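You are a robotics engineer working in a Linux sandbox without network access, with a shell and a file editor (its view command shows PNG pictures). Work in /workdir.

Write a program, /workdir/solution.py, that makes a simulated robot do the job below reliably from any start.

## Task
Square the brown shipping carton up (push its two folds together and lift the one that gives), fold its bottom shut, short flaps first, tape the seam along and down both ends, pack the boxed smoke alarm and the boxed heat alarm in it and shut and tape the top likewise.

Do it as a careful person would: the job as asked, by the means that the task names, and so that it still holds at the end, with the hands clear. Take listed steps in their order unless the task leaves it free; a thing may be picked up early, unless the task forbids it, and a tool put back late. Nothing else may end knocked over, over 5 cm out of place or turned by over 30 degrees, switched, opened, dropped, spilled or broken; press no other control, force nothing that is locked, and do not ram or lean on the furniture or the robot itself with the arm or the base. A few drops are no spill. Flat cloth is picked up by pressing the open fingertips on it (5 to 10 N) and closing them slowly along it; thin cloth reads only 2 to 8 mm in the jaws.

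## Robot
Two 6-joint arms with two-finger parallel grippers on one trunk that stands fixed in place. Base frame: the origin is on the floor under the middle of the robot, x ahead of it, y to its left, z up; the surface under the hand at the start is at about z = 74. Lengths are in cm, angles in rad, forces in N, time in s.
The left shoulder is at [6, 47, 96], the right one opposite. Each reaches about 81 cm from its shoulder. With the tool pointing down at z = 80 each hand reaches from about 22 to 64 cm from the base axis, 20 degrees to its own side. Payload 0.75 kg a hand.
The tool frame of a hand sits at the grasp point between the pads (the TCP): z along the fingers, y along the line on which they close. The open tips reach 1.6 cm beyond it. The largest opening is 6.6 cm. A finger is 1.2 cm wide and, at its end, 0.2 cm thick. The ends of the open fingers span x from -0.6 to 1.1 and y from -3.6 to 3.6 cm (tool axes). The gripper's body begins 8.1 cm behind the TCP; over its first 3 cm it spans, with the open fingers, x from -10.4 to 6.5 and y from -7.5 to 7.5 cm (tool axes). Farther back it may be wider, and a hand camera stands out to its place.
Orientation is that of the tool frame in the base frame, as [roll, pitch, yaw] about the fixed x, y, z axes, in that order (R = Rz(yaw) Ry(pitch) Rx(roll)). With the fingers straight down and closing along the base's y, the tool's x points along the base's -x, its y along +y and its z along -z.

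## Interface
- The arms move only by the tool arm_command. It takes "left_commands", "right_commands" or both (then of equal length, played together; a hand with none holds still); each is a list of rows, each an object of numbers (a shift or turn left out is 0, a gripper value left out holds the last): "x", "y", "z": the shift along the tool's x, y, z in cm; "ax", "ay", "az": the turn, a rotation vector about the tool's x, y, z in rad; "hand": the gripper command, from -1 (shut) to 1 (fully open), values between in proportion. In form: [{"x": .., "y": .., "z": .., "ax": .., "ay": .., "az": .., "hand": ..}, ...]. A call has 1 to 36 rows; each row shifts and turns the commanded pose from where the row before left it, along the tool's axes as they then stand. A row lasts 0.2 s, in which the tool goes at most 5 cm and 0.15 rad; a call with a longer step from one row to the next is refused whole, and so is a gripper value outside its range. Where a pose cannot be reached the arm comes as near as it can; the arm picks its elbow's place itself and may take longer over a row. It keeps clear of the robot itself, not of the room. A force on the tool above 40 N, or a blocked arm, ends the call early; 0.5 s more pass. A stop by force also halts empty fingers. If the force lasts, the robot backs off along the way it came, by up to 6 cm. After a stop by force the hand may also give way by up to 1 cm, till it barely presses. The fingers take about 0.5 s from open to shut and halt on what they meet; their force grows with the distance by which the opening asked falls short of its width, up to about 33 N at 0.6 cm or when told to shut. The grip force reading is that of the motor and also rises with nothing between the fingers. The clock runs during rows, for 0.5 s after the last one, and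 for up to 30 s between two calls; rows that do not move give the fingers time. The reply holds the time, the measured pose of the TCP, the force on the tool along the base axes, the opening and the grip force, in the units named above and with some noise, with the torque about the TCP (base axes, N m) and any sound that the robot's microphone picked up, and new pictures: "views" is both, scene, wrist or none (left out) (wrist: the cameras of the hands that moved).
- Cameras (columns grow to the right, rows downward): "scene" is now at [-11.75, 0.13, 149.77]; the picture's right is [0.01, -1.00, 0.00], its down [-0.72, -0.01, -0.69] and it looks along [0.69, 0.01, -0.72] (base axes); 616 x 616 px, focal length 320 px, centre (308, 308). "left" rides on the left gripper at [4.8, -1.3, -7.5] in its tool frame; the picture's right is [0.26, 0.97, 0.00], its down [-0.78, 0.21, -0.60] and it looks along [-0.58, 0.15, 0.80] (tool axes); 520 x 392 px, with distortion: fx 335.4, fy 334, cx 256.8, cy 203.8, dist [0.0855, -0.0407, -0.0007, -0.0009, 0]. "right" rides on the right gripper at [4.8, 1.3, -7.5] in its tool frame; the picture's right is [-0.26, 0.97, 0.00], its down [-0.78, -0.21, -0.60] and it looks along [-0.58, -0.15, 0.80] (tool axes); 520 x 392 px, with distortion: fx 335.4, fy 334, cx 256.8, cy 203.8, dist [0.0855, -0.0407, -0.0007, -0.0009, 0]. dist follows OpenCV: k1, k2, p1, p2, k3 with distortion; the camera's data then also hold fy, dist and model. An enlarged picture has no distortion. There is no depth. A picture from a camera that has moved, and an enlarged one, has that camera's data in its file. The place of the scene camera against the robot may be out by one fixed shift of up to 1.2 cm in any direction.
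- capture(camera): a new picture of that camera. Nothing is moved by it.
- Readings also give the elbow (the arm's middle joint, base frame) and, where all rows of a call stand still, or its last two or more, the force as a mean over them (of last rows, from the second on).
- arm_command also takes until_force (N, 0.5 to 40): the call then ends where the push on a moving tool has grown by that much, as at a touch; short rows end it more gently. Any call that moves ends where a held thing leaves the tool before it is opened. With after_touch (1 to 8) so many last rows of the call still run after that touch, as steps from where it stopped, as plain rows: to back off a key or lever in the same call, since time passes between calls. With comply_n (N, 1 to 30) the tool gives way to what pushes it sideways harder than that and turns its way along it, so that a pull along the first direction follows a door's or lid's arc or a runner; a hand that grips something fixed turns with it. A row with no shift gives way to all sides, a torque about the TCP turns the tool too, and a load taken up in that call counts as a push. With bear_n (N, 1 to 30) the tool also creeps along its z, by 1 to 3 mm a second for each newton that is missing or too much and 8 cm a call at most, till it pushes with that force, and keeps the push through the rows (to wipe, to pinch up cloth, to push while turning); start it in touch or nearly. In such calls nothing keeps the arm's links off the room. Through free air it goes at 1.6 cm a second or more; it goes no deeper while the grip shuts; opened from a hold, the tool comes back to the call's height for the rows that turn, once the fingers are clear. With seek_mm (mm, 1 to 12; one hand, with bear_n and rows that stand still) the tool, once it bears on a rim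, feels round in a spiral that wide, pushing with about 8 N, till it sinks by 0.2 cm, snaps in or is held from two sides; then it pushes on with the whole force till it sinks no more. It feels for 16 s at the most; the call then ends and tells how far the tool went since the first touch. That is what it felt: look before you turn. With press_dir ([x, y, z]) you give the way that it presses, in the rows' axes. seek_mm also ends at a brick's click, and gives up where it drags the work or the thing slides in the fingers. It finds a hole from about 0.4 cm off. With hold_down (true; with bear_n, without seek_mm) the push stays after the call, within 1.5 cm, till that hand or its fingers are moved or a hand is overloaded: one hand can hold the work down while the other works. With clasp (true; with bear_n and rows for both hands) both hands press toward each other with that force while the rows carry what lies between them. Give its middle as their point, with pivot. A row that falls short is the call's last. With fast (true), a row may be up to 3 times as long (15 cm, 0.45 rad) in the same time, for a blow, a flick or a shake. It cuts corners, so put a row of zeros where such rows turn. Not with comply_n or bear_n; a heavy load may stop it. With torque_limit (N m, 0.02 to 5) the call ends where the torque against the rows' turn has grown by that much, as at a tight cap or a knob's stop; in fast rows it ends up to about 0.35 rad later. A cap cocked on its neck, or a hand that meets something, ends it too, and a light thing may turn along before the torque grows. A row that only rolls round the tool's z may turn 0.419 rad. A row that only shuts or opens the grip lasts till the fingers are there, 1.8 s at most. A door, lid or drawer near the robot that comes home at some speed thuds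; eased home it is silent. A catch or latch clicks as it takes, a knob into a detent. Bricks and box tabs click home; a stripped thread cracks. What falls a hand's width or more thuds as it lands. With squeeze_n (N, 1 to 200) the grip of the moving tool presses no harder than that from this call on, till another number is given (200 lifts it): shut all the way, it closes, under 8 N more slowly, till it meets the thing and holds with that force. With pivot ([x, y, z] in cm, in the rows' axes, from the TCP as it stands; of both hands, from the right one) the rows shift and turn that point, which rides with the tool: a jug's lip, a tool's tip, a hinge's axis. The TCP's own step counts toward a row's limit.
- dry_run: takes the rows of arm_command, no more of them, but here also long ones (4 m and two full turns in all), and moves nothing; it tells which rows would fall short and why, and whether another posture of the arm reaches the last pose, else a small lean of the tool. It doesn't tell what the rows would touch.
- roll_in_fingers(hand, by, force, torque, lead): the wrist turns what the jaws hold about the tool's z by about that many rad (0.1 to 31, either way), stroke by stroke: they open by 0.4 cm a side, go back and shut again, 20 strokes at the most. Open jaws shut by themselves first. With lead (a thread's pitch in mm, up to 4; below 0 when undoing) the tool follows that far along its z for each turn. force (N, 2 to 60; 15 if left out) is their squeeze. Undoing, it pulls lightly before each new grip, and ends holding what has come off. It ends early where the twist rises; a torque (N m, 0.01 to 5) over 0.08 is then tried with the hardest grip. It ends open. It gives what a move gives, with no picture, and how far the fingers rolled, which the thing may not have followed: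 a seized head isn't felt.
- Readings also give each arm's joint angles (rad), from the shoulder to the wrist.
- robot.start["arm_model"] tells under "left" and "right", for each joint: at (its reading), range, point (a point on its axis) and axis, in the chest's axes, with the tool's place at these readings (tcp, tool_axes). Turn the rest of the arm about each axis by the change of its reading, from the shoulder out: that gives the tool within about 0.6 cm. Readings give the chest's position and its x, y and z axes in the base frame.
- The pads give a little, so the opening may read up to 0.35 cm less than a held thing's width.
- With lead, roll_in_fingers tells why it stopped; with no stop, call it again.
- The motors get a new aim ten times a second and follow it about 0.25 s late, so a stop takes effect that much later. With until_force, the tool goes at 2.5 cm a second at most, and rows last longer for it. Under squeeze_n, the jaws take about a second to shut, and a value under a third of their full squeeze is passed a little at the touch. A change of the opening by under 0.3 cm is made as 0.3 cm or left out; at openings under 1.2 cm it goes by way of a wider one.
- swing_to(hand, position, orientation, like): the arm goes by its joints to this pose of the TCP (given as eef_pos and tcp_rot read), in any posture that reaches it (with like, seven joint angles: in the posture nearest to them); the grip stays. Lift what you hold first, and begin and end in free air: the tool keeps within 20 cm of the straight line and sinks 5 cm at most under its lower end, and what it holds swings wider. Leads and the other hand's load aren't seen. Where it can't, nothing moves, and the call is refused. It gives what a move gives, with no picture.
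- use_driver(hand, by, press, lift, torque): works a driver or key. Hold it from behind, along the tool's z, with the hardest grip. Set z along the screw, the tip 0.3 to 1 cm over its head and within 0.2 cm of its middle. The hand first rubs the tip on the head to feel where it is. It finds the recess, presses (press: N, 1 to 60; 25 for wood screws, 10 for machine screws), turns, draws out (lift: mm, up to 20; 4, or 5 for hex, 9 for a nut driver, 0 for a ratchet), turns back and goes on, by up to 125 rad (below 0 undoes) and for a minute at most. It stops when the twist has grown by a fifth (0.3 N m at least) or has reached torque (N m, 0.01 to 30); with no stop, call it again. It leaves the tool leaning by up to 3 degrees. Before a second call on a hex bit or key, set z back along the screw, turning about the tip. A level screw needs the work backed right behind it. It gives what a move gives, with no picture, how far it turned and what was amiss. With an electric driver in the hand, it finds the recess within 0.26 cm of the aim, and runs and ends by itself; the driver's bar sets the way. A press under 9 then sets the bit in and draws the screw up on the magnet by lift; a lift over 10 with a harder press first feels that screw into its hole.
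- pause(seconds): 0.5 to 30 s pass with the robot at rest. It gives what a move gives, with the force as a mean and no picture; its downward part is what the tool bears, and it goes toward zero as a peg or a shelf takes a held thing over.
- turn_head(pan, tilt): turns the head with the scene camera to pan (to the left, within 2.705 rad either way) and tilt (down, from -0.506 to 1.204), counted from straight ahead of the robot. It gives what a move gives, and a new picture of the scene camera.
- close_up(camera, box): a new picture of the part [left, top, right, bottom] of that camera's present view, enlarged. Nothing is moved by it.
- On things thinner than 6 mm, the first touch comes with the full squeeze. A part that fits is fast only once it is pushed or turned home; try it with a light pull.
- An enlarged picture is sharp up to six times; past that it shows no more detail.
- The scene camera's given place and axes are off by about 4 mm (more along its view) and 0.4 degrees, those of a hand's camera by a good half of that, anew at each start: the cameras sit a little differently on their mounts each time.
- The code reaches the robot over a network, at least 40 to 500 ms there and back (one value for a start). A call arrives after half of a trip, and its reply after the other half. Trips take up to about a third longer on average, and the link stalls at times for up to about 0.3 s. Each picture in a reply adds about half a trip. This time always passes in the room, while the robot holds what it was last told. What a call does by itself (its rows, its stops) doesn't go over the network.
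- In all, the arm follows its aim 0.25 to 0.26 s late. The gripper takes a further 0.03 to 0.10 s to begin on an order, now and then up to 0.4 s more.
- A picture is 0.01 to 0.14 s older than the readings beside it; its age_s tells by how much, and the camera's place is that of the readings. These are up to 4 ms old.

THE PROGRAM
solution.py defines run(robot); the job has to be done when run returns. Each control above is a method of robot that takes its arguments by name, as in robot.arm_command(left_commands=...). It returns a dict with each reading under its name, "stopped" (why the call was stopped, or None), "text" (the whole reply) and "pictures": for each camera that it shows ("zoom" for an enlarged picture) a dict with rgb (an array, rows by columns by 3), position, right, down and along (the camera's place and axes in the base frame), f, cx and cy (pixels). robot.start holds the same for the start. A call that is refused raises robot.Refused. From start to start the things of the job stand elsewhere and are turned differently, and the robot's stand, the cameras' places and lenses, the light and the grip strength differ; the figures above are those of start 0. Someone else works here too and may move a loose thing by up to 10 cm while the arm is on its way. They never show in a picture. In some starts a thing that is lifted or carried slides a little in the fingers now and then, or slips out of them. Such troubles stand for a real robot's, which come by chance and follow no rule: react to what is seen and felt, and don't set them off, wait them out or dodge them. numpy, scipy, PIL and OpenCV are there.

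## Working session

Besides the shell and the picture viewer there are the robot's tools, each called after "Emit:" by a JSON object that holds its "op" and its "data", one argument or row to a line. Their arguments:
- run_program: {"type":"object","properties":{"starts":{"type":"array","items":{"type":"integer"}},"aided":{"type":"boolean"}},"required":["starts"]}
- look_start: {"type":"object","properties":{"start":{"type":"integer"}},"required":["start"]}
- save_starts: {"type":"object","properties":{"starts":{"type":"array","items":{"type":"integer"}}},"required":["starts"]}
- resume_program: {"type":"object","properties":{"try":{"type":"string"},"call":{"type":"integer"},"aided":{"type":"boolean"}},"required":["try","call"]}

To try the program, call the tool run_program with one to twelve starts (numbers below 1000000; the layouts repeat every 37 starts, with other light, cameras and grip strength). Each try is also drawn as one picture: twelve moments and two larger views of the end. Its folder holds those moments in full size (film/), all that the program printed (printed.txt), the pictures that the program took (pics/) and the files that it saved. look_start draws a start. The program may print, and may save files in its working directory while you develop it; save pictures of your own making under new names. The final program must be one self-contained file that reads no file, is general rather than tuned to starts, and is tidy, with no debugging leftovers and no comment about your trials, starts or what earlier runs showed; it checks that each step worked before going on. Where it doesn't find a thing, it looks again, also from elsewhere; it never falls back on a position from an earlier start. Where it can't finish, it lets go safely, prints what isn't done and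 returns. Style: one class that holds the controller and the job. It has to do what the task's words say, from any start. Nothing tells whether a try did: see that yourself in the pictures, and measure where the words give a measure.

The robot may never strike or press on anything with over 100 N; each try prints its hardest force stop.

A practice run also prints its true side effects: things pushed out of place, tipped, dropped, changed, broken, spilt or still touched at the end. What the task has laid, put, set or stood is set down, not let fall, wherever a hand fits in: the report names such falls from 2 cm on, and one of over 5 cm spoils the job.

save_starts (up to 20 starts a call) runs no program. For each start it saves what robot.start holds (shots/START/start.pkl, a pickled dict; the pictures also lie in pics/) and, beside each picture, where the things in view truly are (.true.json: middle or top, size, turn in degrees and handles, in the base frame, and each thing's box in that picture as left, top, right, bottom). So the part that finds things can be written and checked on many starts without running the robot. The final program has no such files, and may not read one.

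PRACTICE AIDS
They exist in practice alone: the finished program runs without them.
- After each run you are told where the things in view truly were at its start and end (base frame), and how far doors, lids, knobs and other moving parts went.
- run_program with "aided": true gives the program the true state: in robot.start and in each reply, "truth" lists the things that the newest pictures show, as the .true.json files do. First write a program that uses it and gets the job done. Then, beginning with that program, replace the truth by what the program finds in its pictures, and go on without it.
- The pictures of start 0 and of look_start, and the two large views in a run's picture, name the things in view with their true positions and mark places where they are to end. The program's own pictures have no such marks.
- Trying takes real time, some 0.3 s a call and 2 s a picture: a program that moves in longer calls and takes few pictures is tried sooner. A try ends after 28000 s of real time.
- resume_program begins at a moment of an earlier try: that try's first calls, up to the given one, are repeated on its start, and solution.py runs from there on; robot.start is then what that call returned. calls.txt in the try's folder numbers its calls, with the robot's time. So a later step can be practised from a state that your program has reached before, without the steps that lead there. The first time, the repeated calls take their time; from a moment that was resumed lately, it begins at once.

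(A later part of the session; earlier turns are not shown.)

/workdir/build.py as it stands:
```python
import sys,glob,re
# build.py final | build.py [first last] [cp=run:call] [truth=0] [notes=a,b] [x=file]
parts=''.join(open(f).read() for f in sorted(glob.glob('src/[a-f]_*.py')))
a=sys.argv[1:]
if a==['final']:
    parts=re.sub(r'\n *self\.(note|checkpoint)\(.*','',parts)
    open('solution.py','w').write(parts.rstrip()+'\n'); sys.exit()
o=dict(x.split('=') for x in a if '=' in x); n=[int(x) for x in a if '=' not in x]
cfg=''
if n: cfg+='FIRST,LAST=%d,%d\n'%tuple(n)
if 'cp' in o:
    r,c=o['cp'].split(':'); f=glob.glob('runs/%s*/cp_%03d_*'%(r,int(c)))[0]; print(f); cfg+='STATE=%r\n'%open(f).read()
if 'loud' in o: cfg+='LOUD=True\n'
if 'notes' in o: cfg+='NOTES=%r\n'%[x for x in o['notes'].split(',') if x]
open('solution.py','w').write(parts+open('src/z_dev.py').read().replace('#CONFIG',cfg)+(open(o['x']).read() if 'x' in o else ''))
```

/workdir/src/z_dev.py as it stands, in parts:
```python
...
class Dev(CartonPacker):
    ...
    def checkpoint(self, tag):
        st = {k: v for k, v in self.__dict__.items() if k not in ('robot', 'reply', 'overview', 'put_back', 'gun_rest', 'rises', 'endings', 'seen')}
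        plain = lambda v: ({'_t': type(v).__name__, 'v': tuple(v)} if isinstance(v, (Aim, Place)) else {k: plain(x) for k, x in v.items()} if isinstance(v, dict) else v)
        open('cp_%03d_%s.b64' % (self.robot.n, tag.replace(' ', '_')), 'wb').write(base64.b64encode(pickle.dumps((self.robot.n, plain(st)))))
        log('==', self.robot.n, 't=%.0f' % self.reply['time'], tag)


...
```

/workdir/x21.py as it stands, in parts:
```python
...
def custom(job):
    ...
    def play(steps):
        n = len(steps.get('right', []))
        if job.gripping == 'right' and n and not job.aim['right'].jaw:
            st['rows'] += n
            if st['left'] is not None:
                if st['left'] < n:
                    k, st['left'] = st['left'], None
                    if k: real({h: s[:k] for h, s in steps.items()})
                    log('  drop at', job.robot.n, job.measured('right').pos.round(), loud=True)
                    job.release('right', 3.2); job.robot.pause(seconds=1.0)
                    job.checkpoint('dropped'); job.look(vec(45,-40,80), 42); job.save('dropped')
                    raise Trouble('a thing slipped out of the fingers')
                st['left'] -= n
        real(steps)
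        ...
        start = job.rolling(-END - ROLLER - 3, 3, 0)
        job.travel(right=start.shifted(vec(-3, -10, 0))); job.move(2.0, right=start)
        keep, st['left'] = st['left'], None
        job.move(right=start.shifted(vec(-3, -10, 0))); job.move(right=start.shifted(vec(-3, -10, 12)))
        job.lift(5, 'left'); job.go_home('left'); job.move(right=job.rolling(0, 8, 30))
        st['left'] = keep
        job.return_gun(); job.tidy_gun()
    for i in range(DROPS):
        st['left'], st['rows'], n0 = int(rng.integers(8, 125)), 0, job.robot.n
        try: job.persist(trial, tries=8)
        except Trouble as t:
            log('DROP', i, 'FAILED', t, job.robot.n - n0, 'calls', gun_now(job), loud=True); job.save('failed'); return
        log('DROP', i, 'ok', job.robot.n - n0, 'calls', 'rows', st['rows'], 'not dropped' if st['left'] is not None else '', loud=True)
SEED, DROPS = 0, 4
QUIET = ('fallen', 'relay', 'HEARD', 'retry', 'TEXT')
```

Emit:
{"op": "run_program", "data": {
  "starts": [182,183,184,186,188,190,197,201],
  "aided": true
}}

```text
start 182: the program ran to its end; ended at 347 s after 203 calls; force stops 0; side effects: shipper back bottom is still touched; shipper front bottom is still touched; sh smoke is still touched; sh heat is still touched; picture: runs/179_start182/film.png
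truly, at the start (base frame, cm): boxed smoke alarm middle [36.0, 7.2, 79.2], turned 104.0 degrees; brown shipping carton inside top [31.8, -25.2, 82.8], turned -71.0 degrees; boxed heat alarm middle [47.0, 4.3, 79.2], turned -91.0 degrees; brown shipping carton left bottom flap middle [26.3, -23.4, 74.9], turned to 0.0 degrees (shut 90.0, open 0.0); brown shipping carton left wall middle [36.0, -20.1, 74.9], turned to 2.0 degrees (shut 90.0, open 0.0); brown shipping carton front bottom flap middle [27.1, -26.9, 74.2], turned to 0.0 degrees (shut 90.0, open 0.0); brown shipping carton back bottom flap middle [32.6, -42.9, 75.2], turned to 0.0 degrees (shut 90.0, open 0.0); brown shipping carton back wall middle [42.7, -39.4, 75.2], turned to 178.0 degrees (shut 90.0, open 0.0); brown shipping carton left top flap middle [45.7, -16.7, 74.9], turned to 0.0 degrees (shut 90.0, open 0.0); brown shipping carton front top flap middle [47.2, -19.9, 74.2], turned to 0.0 degrees (shut 90.0, open 0.0); brown shipping carton back top flap middle [52.8, -36.0, 75.2], turned to 0.0 degrees (shut 90.0, open 0.0)
truly, at the end (base frame, cm): brown shipping carton middle [32.0, -21.0, 88.9], turned -42.0 degrees; boxed smoke alarm middle [-6.3, -3.5, 88.5], turned 92.0 degrees; brown shipping carton inside top [37.7, -14.5, 94.6], turned -42.0 degrees; boxed heat alarm middle [7.0, -3.4, 88.5], turned -88.0 degrees; brown shipping carton left bottom flap middle [31.9, -9.3, 94.8], turned to 90.0 degrees (shut 90.0, open 0.0); brown shipping carton front bottom flap middle [34.8, -17.8, 95.3], turned to 88.7 degrees (shut 90.0, open 0.0); brown shipping carton left wall middle [28.7, -6.4, 88.9], turned to 89.8 degrees (shut 90.0, open 0.0); brown shipping carton back bottom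 flap middle [40.7, -11.3, 95.2], turned to 90.3 degrees (shut 90.0, open 0.0); brown shipping carton back wall middle [43.5, -8.0, 88.9], turned to 90.2 degrees (shut 90.0, open 0.0); brown shipping carton left top flap middle [28.7, -6.4, 78.6], turned to 0.0 degrees (shut 90.0, open 0.0); brown shipping carton front top flap middle [32.0, -20.9, 78.3], turned to 1.1 degrees (shut 90.0, open 0.0); red tape gun middle [44.3, -65.6, 76.9], turned 43.0 degrees; carton leaflet middle [72.8, -20.3, 87.3], turned -77.0 degrees
truly, parts that move: brown shipping carton left bottom flap turns from 90 (shut) to 0 (open) degrees: 0 at the start, 0 to 100.3 on the way, 90 at the end; brown shipping carton left wall turns from 90 (shut) to 0 (open) degrees: 2 at the start, 2 to 135 on the way, 89.8 at the end; brown shipping carton front bottom flap turns from 90 (shut) to 0 (open) degrees: 0 at the start, -4.1 to 90.3 on the way, 88.7 at the end; brown shipping carton back bottom flap turns from 90 (shut) to 0 (open) degrees: 0 at the start, -3.4 to 90.3 on the way, 90.3 at the end; brown shipping carton back wall turns from 90 (shut) to 0 (open) degrees: 178 at the start, 45 to 178 on the way, 90.2 at the end; brown shipping carton left top flap turns from 90 (shut) to 0 (open) degrees: 0 at the start, 0 to 0 on the way, 0 at the end; brown shipping carton front top flap turns from 90 (shut) to 0 (open) degrees: 0 at the start, -0.1 to 3.2 on the way, 1.1 at the end; brown shipping carton back top flap turns from 90 (shut) to 0 (open) degrees: 0 at the start, -1 to 3.5 on the way, 0.7 at the end
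  drop at 200 [ 42. -50. 109.]
FAILED AttributeError("Can't get local object 'custom.<locals>.play'") ['custom:2009', 'persist:801', 'trial:1999', 'measure_gun:1643', 'travel:633', 'play:1992', 'checkpoint:1939']
203 failed  | (37.8 -14.5 88.9|48) wall 90 B 90 - 89 90 T 0 - 1 1

start 183: the program ran to its end; ended at 445 s after 219 calls; force stops 0; side effects: sh smoke is still touched; sh heat is still touched; picture: runs/179_start183/film.png
truly, at the start (base frame, cm): brown shipping carton middle [43.2, -9.6, 74.2], turned -118.0 degrees; boxed smoke alarm middle [51.1, 11.1, 79.2], turned 46.0 degrees; brown shipping carton inside top [38.1, -6.9, 82.8], turned -118.0 degrees; boxed heat alarm middle [39.3, 25.1, 79.2], turned -82.0 degrees; brown shipping carton back bottom flap middle [25.8, -19.7, 75.2], turned to 0.0 degrees (shut 90.0, open 0.0); brown shipping carton front bottom flap middle [33.7, -4.6, 74.2], turned to 0.0 degrees (shut 90.0, open 0.0); brown shipping carton left bottom flap middle [35.7, -1.7, 74.9], turned to 0.0 degrees (shut 90.0, open 0.0); brown shipping carton back wall middle [35.2, -24.6, 75.2], turned to 178.0 degrees (shut 90.0, open 0.0); brown shipping carton left wall middle [44.8, -6.5, 74.9], turned to 2.0 degrees (shut 90.0, open 0.0); brown shipping carton back top flap middle [44.7, -29.6, 75.2], turned to 0.0 degrees (shut 90.0, open 0.0); brown shipping carton front top flap middle [52.6, -14.5, 74.2], turned to 0.0 degrees (shut 90.0, open 0.0); brown shipping carton left top flap middle [53.9, -11.2, 74.9], turned to 0.0 degrees (shut 90.0, open 0.0)
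truly, at the end (base frame, cm): brown shipping carton middle [31.1, -19.9, 88.9], turned -44.0 degrees; boxed smoke alarm middle [6.7, -3.0, 88.5], turned 93.0 degrees; boxed heat alarm middle [-6.3, -3.5, 88.5], turned 94.0 degrees; red tape gun middle [42.7, -46.4, 76.9], turned 21.0 degrees; brown shipping carton right bottom flap middle [42.8, -19.2, 95.0], turned to 87.5 degrees (shut 90.0, open 0.0); brown shipping carton right wall middle [45.9, -22.2, 88.9], turned to 89.9 degrees (shut 90.0, open 0.0); brown shipping carton front bottom flap middle [33.5, -17.5, 97.9], turned to 52.2 degrees (shut 90.0, open 0.0); brown shipping carton right top flap middle [45.9, -22.2, 78.7], turned to -0.0 degrees (shut 90.0, open 0.0); orange dust cap middle [38.5, -70.5, 75.0], turned -90.0 degrees; brown shipping carton front top flap middle [31.2, -19.9, 78.3], turned to 1.4 degrees (shut 90.0, open 0.0); brown shipping carton back bottom flap middle [40.9, -9.9, 97.9], turned to 52.3 degrees (shut 90.0, open 0.0); alarm cover middle [51.0, -70.5, 76.4], turned -65.0 degrees; small circuit board middle [27.5, -72.9, 76.1], turned -90.0 degrees; brown shipping carton left bottom flap middle [31.6, -8.2, 95.0], turned to 87.5 degrees (shut 90.0, open 0.0); pink board rest middle [27.5, -73.0, 74.7], turned -90.0 degrees; brown shipping carton back wall middle [43.3, -7.5, 88.9], turned to 90.1 degrees (shut 90.0, open 0.0)
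truly, parts that move: brown shipping carton back bottom flap turns from 90 (shut) to 0 (open) degrees: 0 at the start, -5.5 to 90.3 on the way, 52.3 at the end; brown shipping carton front bottom flap turns from 90 (shut) to 0 (open) degrees: 0 at the start, -3.8 to 90.3 on the way, 52.2 at the end; brown shipping carton left bottom flap turns from 90 (shut) to 0 (open) degrees: 0 at the start, 0 to 103.8 on the way, 87.5 at the end; brown shipping carton back wall turns from 90 (shut) to 0 (open) degrees: 178 at the start, 45 to 178 on the way, 90.1 at the end; brown shipping carton left wall turns from 90 (shut) to 0 (open) degrees: 2 at the start, 2 to 135 on the way, 89.9 at the end; brown shipping carton back top flap turns from 90 (shut) to 0 (open) degrees: 0 at the start, -0.5 to 5 on the way, 0.5 at the end; brown shipping carton front top flap turns from 90 (shut) to 0 (open) degrees: 0 at the start, 0 to 3.6 on the way, 1.4 at the end; brown shipping carton left top flap turns from 90 (shut) to 0 (open) degrees: 0 at the start, 0 to 0 on the way, 0 at the end
  drop at 216 [ 39. -47. 103.]
FAILED AttributeError("Can't get local object 'custom.<locals>.play'") ['custom:2009', 'persist:801', 'trial:2006', 'return_gun:1616', 'move:616', 'play:1992', 'checkpoint:1939']
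219 failed thud | (37.2 -13.7 88.9|46) wall - B 88 88 52 52 T - -0 1 -

start 184: the program ran to its end; ended at 395 s after 226 calls; force stops 0; side effects: sh gun is still touched; sh smoke is still touched; sh heat is still touched; picture: runs/179_start184/film.png
truly, at the start (base frame, cm): brown shipping carton middle [41.4, -3.0, 74.2], turned -81.0 degrees; boxed smoke alarm middle [34.7, 19.5, 79.2], turned 150.0 degrees; brown shipping carton inside top [35.7, -3.8, 82.8], turned -81.0 degrees; boxed heat alarm middle [57.3, 16.9, 79.2], turned 160.0 degrees; brown shipping carton back bottom flap middle [33.5, -21.4, 75.2], turned to 0.0 degrees (shut 90.0, open 0.0); brown shipping carton front bottom flap middle [30.9, -4.6, 74.2], turned to 0.0 degrees (shut 90.0, open 0.0); brown shipping carton left bottom flap middle [30.7, -1.1, 74.9], turned to 0.0 degrees (shut 90.0, open 0.0); brown shipping carton back wall middle [44.0, -19.7, 75.2], turned to 178.0 degrees (shut 90.0, open 0.0); brown shipping carton left wall middle [40.8, 0.5, 74.9], turned to 2.0 degrees (shut 90.0, open 0.0); brown shipping carton back top flap middle [54.5, -18.1, 75.2], turned to 0.0 degrees (shut 90.0, open 0.0); brown shipping carton front top flap middle [51.9, -1.3, 74.2], turned to 0.0 degrees (shut 90.0, open 0.0); brown shipping carton left top flap middle [50.9, 2.1, 74.9], turned to 0.0 degrees (shut 90.0, open 0.0)
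truly, at the end (base frame, cm): brown shipping carton middle [31.2, -20.9, 88.9], turned -43.0 degrees; boxed smoke alarm middle [-6.4, -3.4, 88.5], turned 93.0 degrees; boxed heat alarm middle [6.8, -3.0, 88.5], turned 93.0 degrees; red tape gun middle [37.6, -18.7, 110.2], turned 121.0 degrees; brown shipping carton front bottom flap middle [33.6, -18.4, 97.8], turned to 53.4 degrees (shut 90.0, open 0.0); brown shipping carton back bottom flap middle [40.3, -11.2, 96.6], turned to 71.8 degrees (shut 90.0, open 0.0); brown shipping carton left bottom flap middle [31.4, -9.2, 94.9], turned to 88.6 degrees (shut 90.0, open 0.0); brown shipping carton right wall middle [46.1, -22.8, 88.9], turned to 89.7 degrees (shut 90.0, open 0.0); brown shipping carton back wall middle [43.1, -8.2, 88.9], turned to 90.3 degrees (shut 90.0, open 0.0); brown shipping carton left wall middle [28.2, -6.3, 88.9], turned to 89.7 degrees (shut 90.0, open 0.0); brown shipping carton right top flap middle [46.1, -22.8, 78.7], turned to -0.0 degrees (shut 90.0, open 0.0); brown shipping carton front top flap middle [31.3, -20.8, 78.3], turned to 1.8 degrees (shut 90.0, open 0.0); brown shipping carton back top flap middle [43.0, -8.2, 78.3], turned to 0.9 degrees (shut 90.0, open 0.0); brown shipping carton left top flap middle [28.2, -6.3, 78.7], turned to 0.0 degrees (shut 90.0, open 0.0)
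truly, parts that move: brown shipping carton back bottom flap turns from 90 (shut) to 0 (open) degrees: 0 at the start, -2.9 to 90.3 on the way, 71.8 at the end; brown shipping carton front bottom flap turns from 90 (shut) to 0 (open) degrees: 0 at the start, -2 to 90.3 on the way, 53.4 at the end; brown shipping carton left bottom flap turns from 90 (shut) to 0 (open) degrees: 0 at the start, 0 to 103.4 on the way, 88.6 at the end; brown shipping carton back wall turns from 90 (shut) to 0 (open) degrees: 178 at the start, 45 to 178 on the way, 90.3 at the end; brown shipping carton left wall turns from 90 (shut) to 0 (open) degrees: 2 at the start, 2 to 135 on the way, 89.7 at the end; brown shipping carton back top flap turns from 90 (shut) to 0 (open) degrees: 0 at the start, -1 to 3 on the way, 0.9 at the end; brown shipping carton front top flap turns from 90 (shut) to 0 (open) degrees: 0 at the start, -0.2 to 4.6 on the way, 1.8 at the end; brown shipping carton left top flap turns from 90 (shut) to 0 (open) degrees: 0 at the start, 0 to 0 on the way, 0 at the end
  drop at 223 [ 39. -19. 118.]
FAILED AttributeError("Can't get local object 'custom.<locals>.play'") ['custom:2009', 'persist:801', 'trial:2006', 'return_gun:1615', 'travel:633', 'play:1992', 'checkpoint:1939']
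226 failed  | (37.1 -14.6 88.9|47) wall 90 B 89 - 53 72 T 0 -0 2 1 gun x -3.1 tilt 78

start 186: the program ran to its end; ended at 418 s after 215 calls; force stops 0; side effects: sh smoke is still touched; sh heat is still touched; picture: runs/179_start186/film.png
truly, at the start (base frame, cm): brown shipping carton middle [47.3, -5.0, 74.2], turned -95.0 degrees; boxed smoke alarm middle [50.3, 18.6, 79.2], turned -113.0 degrees; brown shipping carton inside top [41.6, -4.5, 82.8], turned -95.0 degrees; boxed heat alarm middle [39.5, 30.4, 79.2], turned -177.0 degrees; brown shipping carton left bottom flap middle [37.4, -0.6, 74.9], turned to 0.0 degrees (shut 90.0, open 0.0); brown shipping carton front bottom flap middle [36.7, -4.1, 74.2], turned to 0.0 degrees (shut 90.0, open 0.0); brown shipping carton back bottom flap middle [35.2, -21.0, 75.2], turned to 0.0 degrees (shut 90.0, open 0.0); brown shipping carton left wall middle [47.6, -1.5, 74.9], turned to 2.0 degrees (shut 90.0, open 0.0); brown shipping carton back wall middle [45.8, -21.9, 75.2], turned to 178.0 degrees (shut 90.0, open 0.0); brown shipping carton left top flap middle [57.8, -2.5, 74.9], turned to 0.0 degrees (shut 90.0, open 0.0); brown shipping carton front top flap middle [57.9, -6.0, 74.2], turned to 0.0 degrees (shut 90.0, open 0.0); brown shipping carton back top flap middle [56.4, -22.9, 75.2], turned to 0.0 degrees (shut 90.0, open 0.0)
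truly, at the end (base frame, cm): brown shipping carton middle [31.1, -13.9, 88.9], turned -37.0 degrees; boxed smoke alarm middle [6.8, -3.6, 88.5], turned 90.0 degrees; boxed heat alarm middle [-6.0, -3.7, 88.5], turned 90.0 degrees; brown shipping carton front bottom flap middle [33.2, -11.2, 97.8], turned to 52.8 degrees (shut 90.0, open 0.0); brown shipping carton right bottom flap middle [42.8, -11.8, 95.0], turned to 88.1 degrees (shut 90.0, open 0.0); brown shipping carton right wall middle [46.2, -14.4, 88.9], turned to 88.9 degrees (shut 90.0, open 0.0); brown shipping carton back bottom flap middle [39.8, -2.9, 98.1], turned to 48.6 degrees (shut 90.0, open 0.0); red tape gun middle [31.4, -58.3, 77.3], turned 105.0 degrees; brown shipping carton left bottom flap middle [30.1, -2.4, 95.0], turned to 88.3 degrees (shut 90.0, open 0.0); brown shipping carton right top flap middle [46.2, -14.5, 78.7], turned to -0.0 degrees (shut 90.0, open 0.0); brown shipping carton front top flap middle [31.1, -13.9, 78.3], turned to -0.1 degrees (shut 90.0, open 0.0); brown shipping carton back wall middle [41.8, -0.3, 88.9], turned to 91.1 degrees (shut 90.0, open 0.0)
truly, parts that move: brown shipping carton left bottom flap turns from 90 (shut) to 0 (open) degrees: 0 at the start, 0 to 105.8 on the way, 88.3 at the end; brown shipping carton front bottom flap turns from 90 (shut) to 0 (open) degrees: 0 at the start, -3.6 to 90.3 on the way, 52.8 at the end; brown shipping carton back bottom flap turns from 90 (shut) to 0 (open) degrees: 0 at the start, -3.6 to 90.3 on the way, 48.6 at the end; brown shipping carton left wall turns from 90 (shut) to 0 (open) degrees: 2 at the start, 2 to 135 on the way, 89.8 at the end; brown shipping carton back wall turns from 90 (shut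) to 0 (open) degrees: 178 at the start, 45 to 178 on the way, 91.1 at the end; brown shipping carton left top flap turns from 90 (shut) to 0 (open) degrees: 0 at the start, 0 to 0 on the way, 0 at the end; brown shipping carton front top flap turns from 90 (shut) to 0 (open) degrees: 0 at the start, -0.2 to 4.5 on the way, -0.1 at the end; brown shipping carton back top flap turns from 90 (shut) to 0 (open) degrees: 0 at the start, -1 to 4.3 on the way, 0.6 at the end
  drop at 212 [ 41. -38. 111.]
FAILED AttributeError("Can't get local object 'custom.<locals>.play'") ['custom:2009', 'persist:801', 'trial:2006', 'return_gun:1615', 'travel:633', 'play:1992', 'checkpoint:1939']
215 failed thud | (36.5 -7.1 88.9|53) wall - B 88 88 53 49 T - -0 -0 -

start 188: the program ran to its end; ended at 423 s after 203 calls; force stops 0; side effects: shipper back bottom is still touched; shipper front bottom is still touched; sh smoke is still touched; sh heat is still touched; picture: runs/179_start188/film.png
truly, at the start (base frame, cm): brown shipping carton middle [39.5, -11.6, 74.2], turned -80.0 degrees; boxed smoke alarm middle [28.8, 9.6, 79.2], turned -124.0 degrees; brown shipping carton inside top [33.9, -12.7, 82.8], turned -80.0 degrees; boxed heat alarm middle [42.1, 13.9, 79.2], turned -58.0 degrees; brown shipping carton left bottom flap middle [28.8, -10.0, 74.9], turned to 0.0 degrees (shut 90.0, open 0.0); brown shipping carton front bottom flap middle [29.1, -13.6, 74.2], turned to 0.0 degrees (shut 90.0, open 0.0); brown shipping carton left wall middle [38.9, -8.2, 74.9], turned to 2.0 degrees (shut 90.0, open 0.0); brown shipping carton back bottom flap middle [32.2, -30.3, 75.2], turned to 0.0 degrees (shut 90.0, open 0.0); brown shipping carton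 left top flap middle [49.0, -6.3, 74.9], turned to 0.0 degrees (shut 90.0, open 0.0); brown shipping carton back wall middle [42.6, -28.3, 75.2], turned to 178.0 degrees (shut 90.0, open 0.0); brown shipping carton front top flap middle [50.0, -9.7, 74.2], turned to 0.0 degrees (shut 90.0, open 0.0); brown shipping carton back top flap middle [53.1, -26.4, 75.2], turned to 0.0 degrees (shut 90.0, open 0.0); carton leaflet middle [69.8, -7.0, 87.3], turned -77.0 degrees
truly, at the end (base frame, cm): brown shipping carton middle [31.6, -21.2, 88.9], turned -43.0 degrees; boxed smoke alarm middle [-6.3, -2.9, 88.5], turned 92.0 degrees; boxed heat alarm middle [7.0, -3.0, 88.5], turned -88.0 degrees; brown shipping carton left bottom flap middle [31.7, -9.5, 94.8], turned to 90.0 degrees (shut 90.0, open 0.0); brown shipping carton back bottom flap middle [40.5, -11.7, 95.2], turned to 90.3 degrees (shut 90.0, open 0.0); brown shipping carton front bottom flap middle [34.5, -18.0, 95.2], turned to 89.5 degrees (shut 90.0, open 0.0); brown shipping carton left wall middle [28.6, -6.6, 88.9], turned to 89.7 degrees (shut 90.0, open 0.0); brown shipping carton back wall middle [43.4, -8.5, 88.9], turned to 90.3 degrees (shut 90.0, open 0.0); brown shipping carton right bottom flap middle [43.3, -20.2, 94.8], turned to 90.0 degrees (shut 90.0, open 0.0); brown shipping carton left top flap middle [28.6, -6.6, 78.6], turned to 0.0 degrees (shut 90.0, open 0.0); brown shipping carton front top flap middle [31.6, -21.2, 78.3], turned to 0.9 degrees (shut 90.0, open 0.0); red tape gun middle [34.7, -59.2, 76.9], turned -5.0 degrees; carton leaflet middle [69.8, -7.0, 87.3], turned -77.0 degrees; orange dust cap middle [38.5, -75.5, 75.0], turned -90.0 degrees; alarm cover middle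 [51.0, -75.5, 76.4], turned -65.0 degrees; small circuit board middle [27.5, -77.9, 76.1], turned -90.0 degrees
truly, parts that move: brown shipping carton left bottom flap turns from 90 (shut) to 0 (open) degrees: 0 at the start, 0 to 107.9 on the way, 90 at the end; brown shipping carton front bottom flap turns from 90 (shut) to 0 (open) degrees: 0 at the start, -2.9 to 90.3 on the way, 89.5 at the end; brown shipping carton left wall turns from 90 (shut) to 0 (open) degrees: 2 at the start, 2 to 135 on the way, 89.7 at the end; brown shipping carton back bottom flap turns from 90 (shut) to 0 (open) degrees: 0 at the start, -5.1 to 90.3 on the way, 90.3 at the end; brown shipping carton left top flap turns from 90 (shut) to 0 (open) degrees: 0 at the start, 0 to 0 on the way, 0 at the end; brown shipping carton back wall turns from 90 (shut) to 0 (open) degrees: 178 at the start, 45 to 178 on the way, 90.3 at the end; brown shipping carton front top flap turns from 90 (shut) to 0 (open) degrees: 0 at the start, 0 to 3.5 on the way, 0.9 at the end; brown shipping carton back top flap turns from 90 (shut) to 0 (open) degrees: 0 at the start, -1 to 4.5 on the way, 0.6 at the end
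  drop at 200 [ 41. -51. 109.]
FAILED AttributeError("Can't get local object 'custom.<locals>.play'") ['custom:2009', 'persist:801', 'trial:1999', 'measure_gun:1643', 'travel:633', 'play:1992', 'checkpoint:1939']
203 failed thud | (37.5 -14.8 88.9|47) wall 90 B 90 90 90 90 T 0 - 1 1

start 190: the program ran to its end; ended at 459 s after 237 calls; force stops 0; side effects: sh smoke is still touched; sh heat is still touched; picture: runs/179_start190/film.png
truly, at the start (base frame, cm): boxed smoke alarm middle [30.8, 4.6, 79.2], turned 70.0 degrees; brown shipping carton inside top [29.3, -26.7, 82.8], turned -62.0 degrees; boxed heat alarm middle [48.6, 4.4, 79.2], turned 162.0 degrees; brown shipping carton left top flap middle [41.7, -16.1, 74.9], turned to 0.0 degrees (shut 90.0, open 0.0); brown shipping carton left wall middle [32.7, -20.9, 74.9], turned to 2.0 degrees (shut 90.0, open 0.0); brown shipping carton front top flap middle [43.7, -19.0, 74.2], turned to 0.0 degrees (shut 90.0, open 0.0); brown shipping carton left bottom flap middle [23.6, -25.7, 74.9], turned to 0.0 degrees (shut 90.0, open 0.0); brown shipping carton front bottom flap middle [24.9, -29.0, 74.2], turned to 0.0 degrees (shut 90.0, open 0.0); brown shipping carton back wall middle [42.3, -39.0, 75.2], turned to 178.0 degrees (shut 90.0, open 0.0); brown shipping carton back bottom flap middle [32.9, -44.0, 75.2], turned to 0.0 degrees (shut 90.0, open 0.0); brown shipping carton back top flap middle [51.7, -34.1, 75.2], turned to -0.0 degrees (shut 90.0, open 0.0)
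truly, at the end (base frame, cm): brown shipping carton middle [32.4, -21.3, 88.9], turned -40.0 degrees; boxed smoke alarm middle [-6.3, -2.9, 88.5], turned -90.0 degrees; boxed heat alarm middle [6.9, -3.4, 88.5], turned -91.0 degrees; red tape gun middle [44.2, -51.4, 76.9], turned 38.0 degrees; brown shipping carton right wall middle [47.3, -22.6, 88.9], turned to 89.7 degrees (shut 90.0, open 0.0); brown shipping carton right top flap middle [47.3, -22.6, 78.7], turned to -0.0 degrees (shut 90.0, open 0.0); brown shipping carton front top flap middle [32.4, -21.2, 78.3], turned to 1.1 degrees (shut 90.0, open 0.0); brown shipping carton right bottom flap middle [44.0, -19.8, 95.0], turned to 87.3 degrees (shut 90.0, open 0.0); brown shipping carton front bottom flap middle [34.6, -18.7, 97.9], turned to 51.7 degrees (shut 90.0, open 0.0); carton leaflet middle [72.3, -32.0, 87.3], turned -100.0 degrees; orange dust cap middle [38.5, -85.5, 75.0], turned -90.0 degrees; alarm cover middle [51.0, -85.5, 76.4], turned -65.0 degrees; brown shipping carton back bottom flap middle [41.6, -10.5, 98.1], turned to 47.6 degrees (shut 90.0, open 0.0); brown shipping carton left bottom flap middle [32.0, -9.6, 95.0], turned to 87.6 degrees (shut 90.0, open 0.0); brown shipping carton back wall middle [43.7, -8.1, 88.9], turned to 90.3 degrees (shut 90.0, open 0.0); small circuit board middle [27.5, -87.9, 76.1], turned -90.0 degrees
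truly, parts that move: brown shipping carton left top flap turns from 90 (shut) to 0 (open) degrees: 0 at the start, 0 to 0 on the way, 0 at the end; brown shipping carton left wall turns from 90 (shut) to 0 (open) degrees: 2 at the start, 2 to 135 on the way, 89.7 at the end; brown shipping carton front top flap turns from 90 (shut) to 0 (open) degrees: 0 at the start, 0 to 3.3 on the way, 1.1 at the end; brown shipping carton left bottom flap turns from 90 (shut) to 0 (open) degrees: 0 at the start, 0 to 103.1 on the way, 87.6 at the end; brown shipping carton front bottom flap turns from 90 (shut) to 0 (open) degrees: 0 at the start, -2.2 to 90.3 on the way, 51.7 at the end; brown shipping carton back wall turns from 90 (shut) to 0 (open) degrees: 178 at the start, 45 to 178 on the way, 90.3 at the end; brown shipping carton back bottom flap turns from 90 (shut) to 0 (open) degrees: 0 at the start, -4.5 to 90.3 on the way, 47.6 at the end; brown shipping carton back top flap turns from 90 (shut) to 0 (open) degrees: -0 at the start, -1.5 to 3.1 on the way, 1.5 at the end
  drop at 234 [ 39. -49.  86.]
FAILED AttributeError("Can't get local object 'custom.<locals>.play'") ['custom:2009', 'persist:801', 'trial:2006', 'return_gun:1616', 'move:616', 'play:1992', 'checkpoint:1939']
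237 failed  | (38.0 -14.7 88.9|49) wall - B 88 87 52 48 T - -0 1 -

start 197: the program ran to its end; ended at 571 s after 299 calls; force stops 0; side effects: sh smoke is still touched; sh heat is still touched; picture: runs/179_start197/film.png
truly, at the start (base frame, cm): brown shipping carton middle [38.1, -1.3, 74.2], turned -72.0 degrees; boxed smoke alarm middle [32.3, 28.4, 79.2], turned 97.0 degrees; brown shipping carton inside top [32.7, -3.1, 82.8], turned -72.0 degrees; boxed heat alarm middle [46.7, 20.5, 79.2], turned 4.0 degrees; brown shipping carton left bottom flap middle [27.3, -1.2, 74.9], turned to 0.0 degrees (shut 90.0, open 0.0); brown shipping carton front bottom flap middle [28.0, -4.6, 74.2], turned to 0.0 degrees (shut 90.0, open 0.0); brown shipping carton left wall middle [37.0, 2.0, 74.9], turned to 2.0 degrees (shut 90.0, open 0.0); brown shipping carton left top flap middle [46.7, 5.2, 74.9], turned to 0.0 degrees (shut 90.0, open 0.0); brown shipping carton back bottom flap middle [33.2, -20.8, 75.2], turned to 0.0 degrees (shut 90.0, open 0.0); brown shipping carton back wall middle [43.4, -17.5, 75.2], turned to 178.0 degrees (shut 90.0, open 0.0); brown shipping carton front top flap middle [48.2, 2.0, 74.2], turned to 0.0 degrees (shut 90.0, open 0.0); brown shipping carton back top flap middle [53.5, -14.2, 75.2], turned to 0.0 degrees (shut 90.0, open 0.0)
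truly, at the end (base frame, cm): brown shipping carton middle [32.9, -21.0, 88.9], turned -40.0 degrees; boxed smoke alarm middle [-5.8, -3.1, 88.5], turned -85.0 degrees; boxed heat alarm middle [7.4, -3.0, 88.5], turned 94.0 degrees; red tape gun middle [45.9, -46.0, 76.9], turned 37.0 degrees; small circuit board middle [32.5, -67.9, 76.1], turned -90.0 degrees; brown shipping carton right wall middle [47.9, -22.2, 88.9], turned to 89.8 degrees (shut 90.0, open 0.0); brown shipping carton right top flap middle [47.9, -22.3, 78.7], turned to 0.0 degrees (shut 90.0, open 0.0); brown shipping carton front top flap middle [33.0, -21.0, 78.3], turned to 0.9 degrees (shut 90.0, open 0.0); alarm cover middle [56.0, -65.5, 76.4], turned -65.0 degrees; brown shipping carton right bottom flap middle [44.6, -19.5, 95.0], turned to 87.3 degrees (shut 90.0, open 0.0); brown shipping carton front bottom flap middle [35.1, -18.4, 97.9], turned to 51.3 degrees (shut 90.0, open 0.0); alarm chassis middle [52.0, -81.0, 75.8], turned -90.0 degrees; brown shipping carton back bottom flap middle [42.2, -10.2, 98.2], turned to 46.3 degrees (shut 90.0, open 0.0); brown shipping carton left bottom flap middle [32.5, -9.3, 95.0], turned to 87.5 degrees (shut 90.0, open 0.0); brown shipping carton back wall middle [44.2, -7.8, 88.9], turned to 90.2 degrees (shut 90.0, open 0.0); brown shipping carton back top flap middle [44.1, -7.9, 78.3], turned to 1.7 degrees (shut 90.0, open 0.0)
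truly, parts that move: brown shipping carton left bottom flap turns from 90 (shut) to 0 (open) degrees: 0 at the start, 0 to 102.6 on the way, 87.5 at the end; brown shipping carton front bottom flap turns from 90 (shut) to 0 (open) degrees: 0 at the start, -2.5 to 90.3 on the way, 51.3 at the end; brown shipping carton left wall turns from 90 (shut) to 0 (open) degrees: 2 at the start, 2 to 135 on the way, 89.8 at the end; brown shipping carton left top flap turns from 90 (shut) to 0 (open) degrees: 0 at the start, 0 to 0 on the way, 0 at the end; brown shipping carton back bottom flap turns from 90 (shut) to 0 (open) degrees: 0 at the start, -5.2 to 90.3 on the way, 46.3 at the end; brown shipping carton back wall turns from 90 (shut) to 0 (open) degrees: 178 at the start, 45 to 178 on the way, 90.2 at the end; brown shipping carton front top flap turns from 90 (shut) to 0 (open) degrees: 0 at the start, -0.1 to 4.2 on the way, 0.9 at the end; brown shipping carton back top flap turns from 90 (shut) to 0 (open) degrees: 0 at the start, -1.2 to 5.1 on the way, 1.7 at the end
DROP 0 ok 55 calls rows 133 not dropped
  drop at 296 [ 39. -46.  86.]
FAILED AttributeError("Can't get local object 'custom.<locals>.play'") ['custom:2009', 'persist:801', 'trial:2006', 'return_gun:1616', 'move:616', 'play:1992', 'checkpoint:1939']
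299 failed  | (38.5 -14.4 88.9|50) wall - B - 87 51 46 T - 0 1 -

start 201: the program ran to its end; ended at 452 s after 243 calls; force stops 0; side effects: sh smoke is still touched; sh heat is still touched; picture: runs/179_start201/film.png
truly, at the start (base frame, cm): brown shipping carton middle [31.1, -21.2, 74.2], turned -83.0 degrees; boxed smoke alarm middle [31.4, 2.4, 79.2], turned -2.0 degrees; brown shipping carton inside top [25.5, -22.0, 82.8], turned -83.0 degrees; boxed heat alarm middle [49.2, 7.4, 79.2], turned -175.0 degrees; brown shipping carton back wall middle [33.3, -38.1, 75.2], turned to 178.0 degrees (shut 90.0, open 0.0); brown shipping carton back bottom flap middle [22.8, -39.4, 75.2], turned to 0.0 degrees (shut 90.0, open 0.0); brown shipping carton left wall middle [30.7, -17.7, 74.9], turned to 2.0 degrees (shut 90.0, open 0.0); brown shipping carton back top flap middle [43.9, -36.7, 75.2], turned to 0.0 degrees (shut 90.0, open 0.0); brown shipping carton left top flap middle [40.8, -16.4, 74.9], turned to 0.0 degrees (shut 90.0, open 0.0); brown shipping carton left bottom flap middle [20.5, -19.1, 74.9], turned to 0.0 degrees (shut 90.0, open 0.0); brown shipping carton front top flap middle [41.7, -19.8, 74.2], turned to 0.0 degrees (shut 90.0, open 0.0)
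truly, at the end (base frame, cm): brown shipping carton middle [31.7, -20.3, 88.9], turned -43.0 degrees; boxed smoke alarm middle [-6.3, -2.3, 88.5], turned -88.0 degrees; boxed heat alarm middle [6.6, -2.7, 88.5], turned -90.0 degrees; red tape gun middle [37.4, -64.3, 76.9], turned 4.0 degrees; orange dust cap middle [33.5, -85.5, 75.0], turned -90.0 degrees; alarm cover middle [46.0, -85.5, 76.4], turned -65.0 degrees
truly, parts that move: brown shipping carton back wall turns from 90 (shut) to 0 (open) degrees: 178 at the start, 45 to 178 on the way, 90.3 at the end; brown shipping carton back bottom flap turns from 90 (shut) to 0 (open) degrees: 0 at the start, -5.7 to 90.3 on the way, 47 at the end; brown shipping carton left wall turns from 90 (shut) to 0 (open) degrees: 2 at the start, 2 to 135 on the way, 89.7 at the end; brown shipping carton back top flap turns from 90 (shut) to 0 (open) degrees: 0 at the start, -0.5 to 4.4 on the way, 0.6 at the end; brown shipping carton left top flap turns from 90 (shut) to 0 (open) degrees: 0 at the start, 0 to 0 on the way, 0 at the end; brown shipping carton left bottom flap turns from 90 (shut) to 0 (open) degrees: 0 at the start, 0 to 103.7 on the way, 87.5 at the end; brown shipping carton front top flap turns from 90 (shut) to 0 (open) degrees: 0 at the start, 0 to 3.8 on the way, 1.5 at the end; brown shipping carton front bottom flap turns from 90 (shut) to 0 (open) degrees: 0 at the start, -2.7 to 90.3 on the way, 51.4 at the end
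  drop at 240 [ 33. -66.  78.]
FAILED AttributeError("Can't get local object 'custom.<locals>.play'") ['custom:2009', 'persist:801', 'trial:2006', 'return_gun:1619', 'touch_down:671', 'move:616', 'play:1992', 'checkpoint:1939']
  return _methods._mean(a, axis=axis, dtype=dtype,
  ret = ret.dtype.type(ret / rcount)
243 failed  | (nan nan nan|nan) wall - B - - - - T - - - -
```

```bash
cd /workdir && sed -i "s/'rises', 'endings', 'seen')/'rises', 'endings', 'seen', 'play')/" src/z_dev.py && sed -i "s/job.release('right', 3.2)/job.release('right', 4.5)/; s/rng.integers(8, 125)/rng.integers(8, 112)/; s/SEED, DROPS = 0, 4/SEED, DROPS = 0, 6/" x21.py && python3 build.py notes=x x=x21.py
```

```text
(no output)
```

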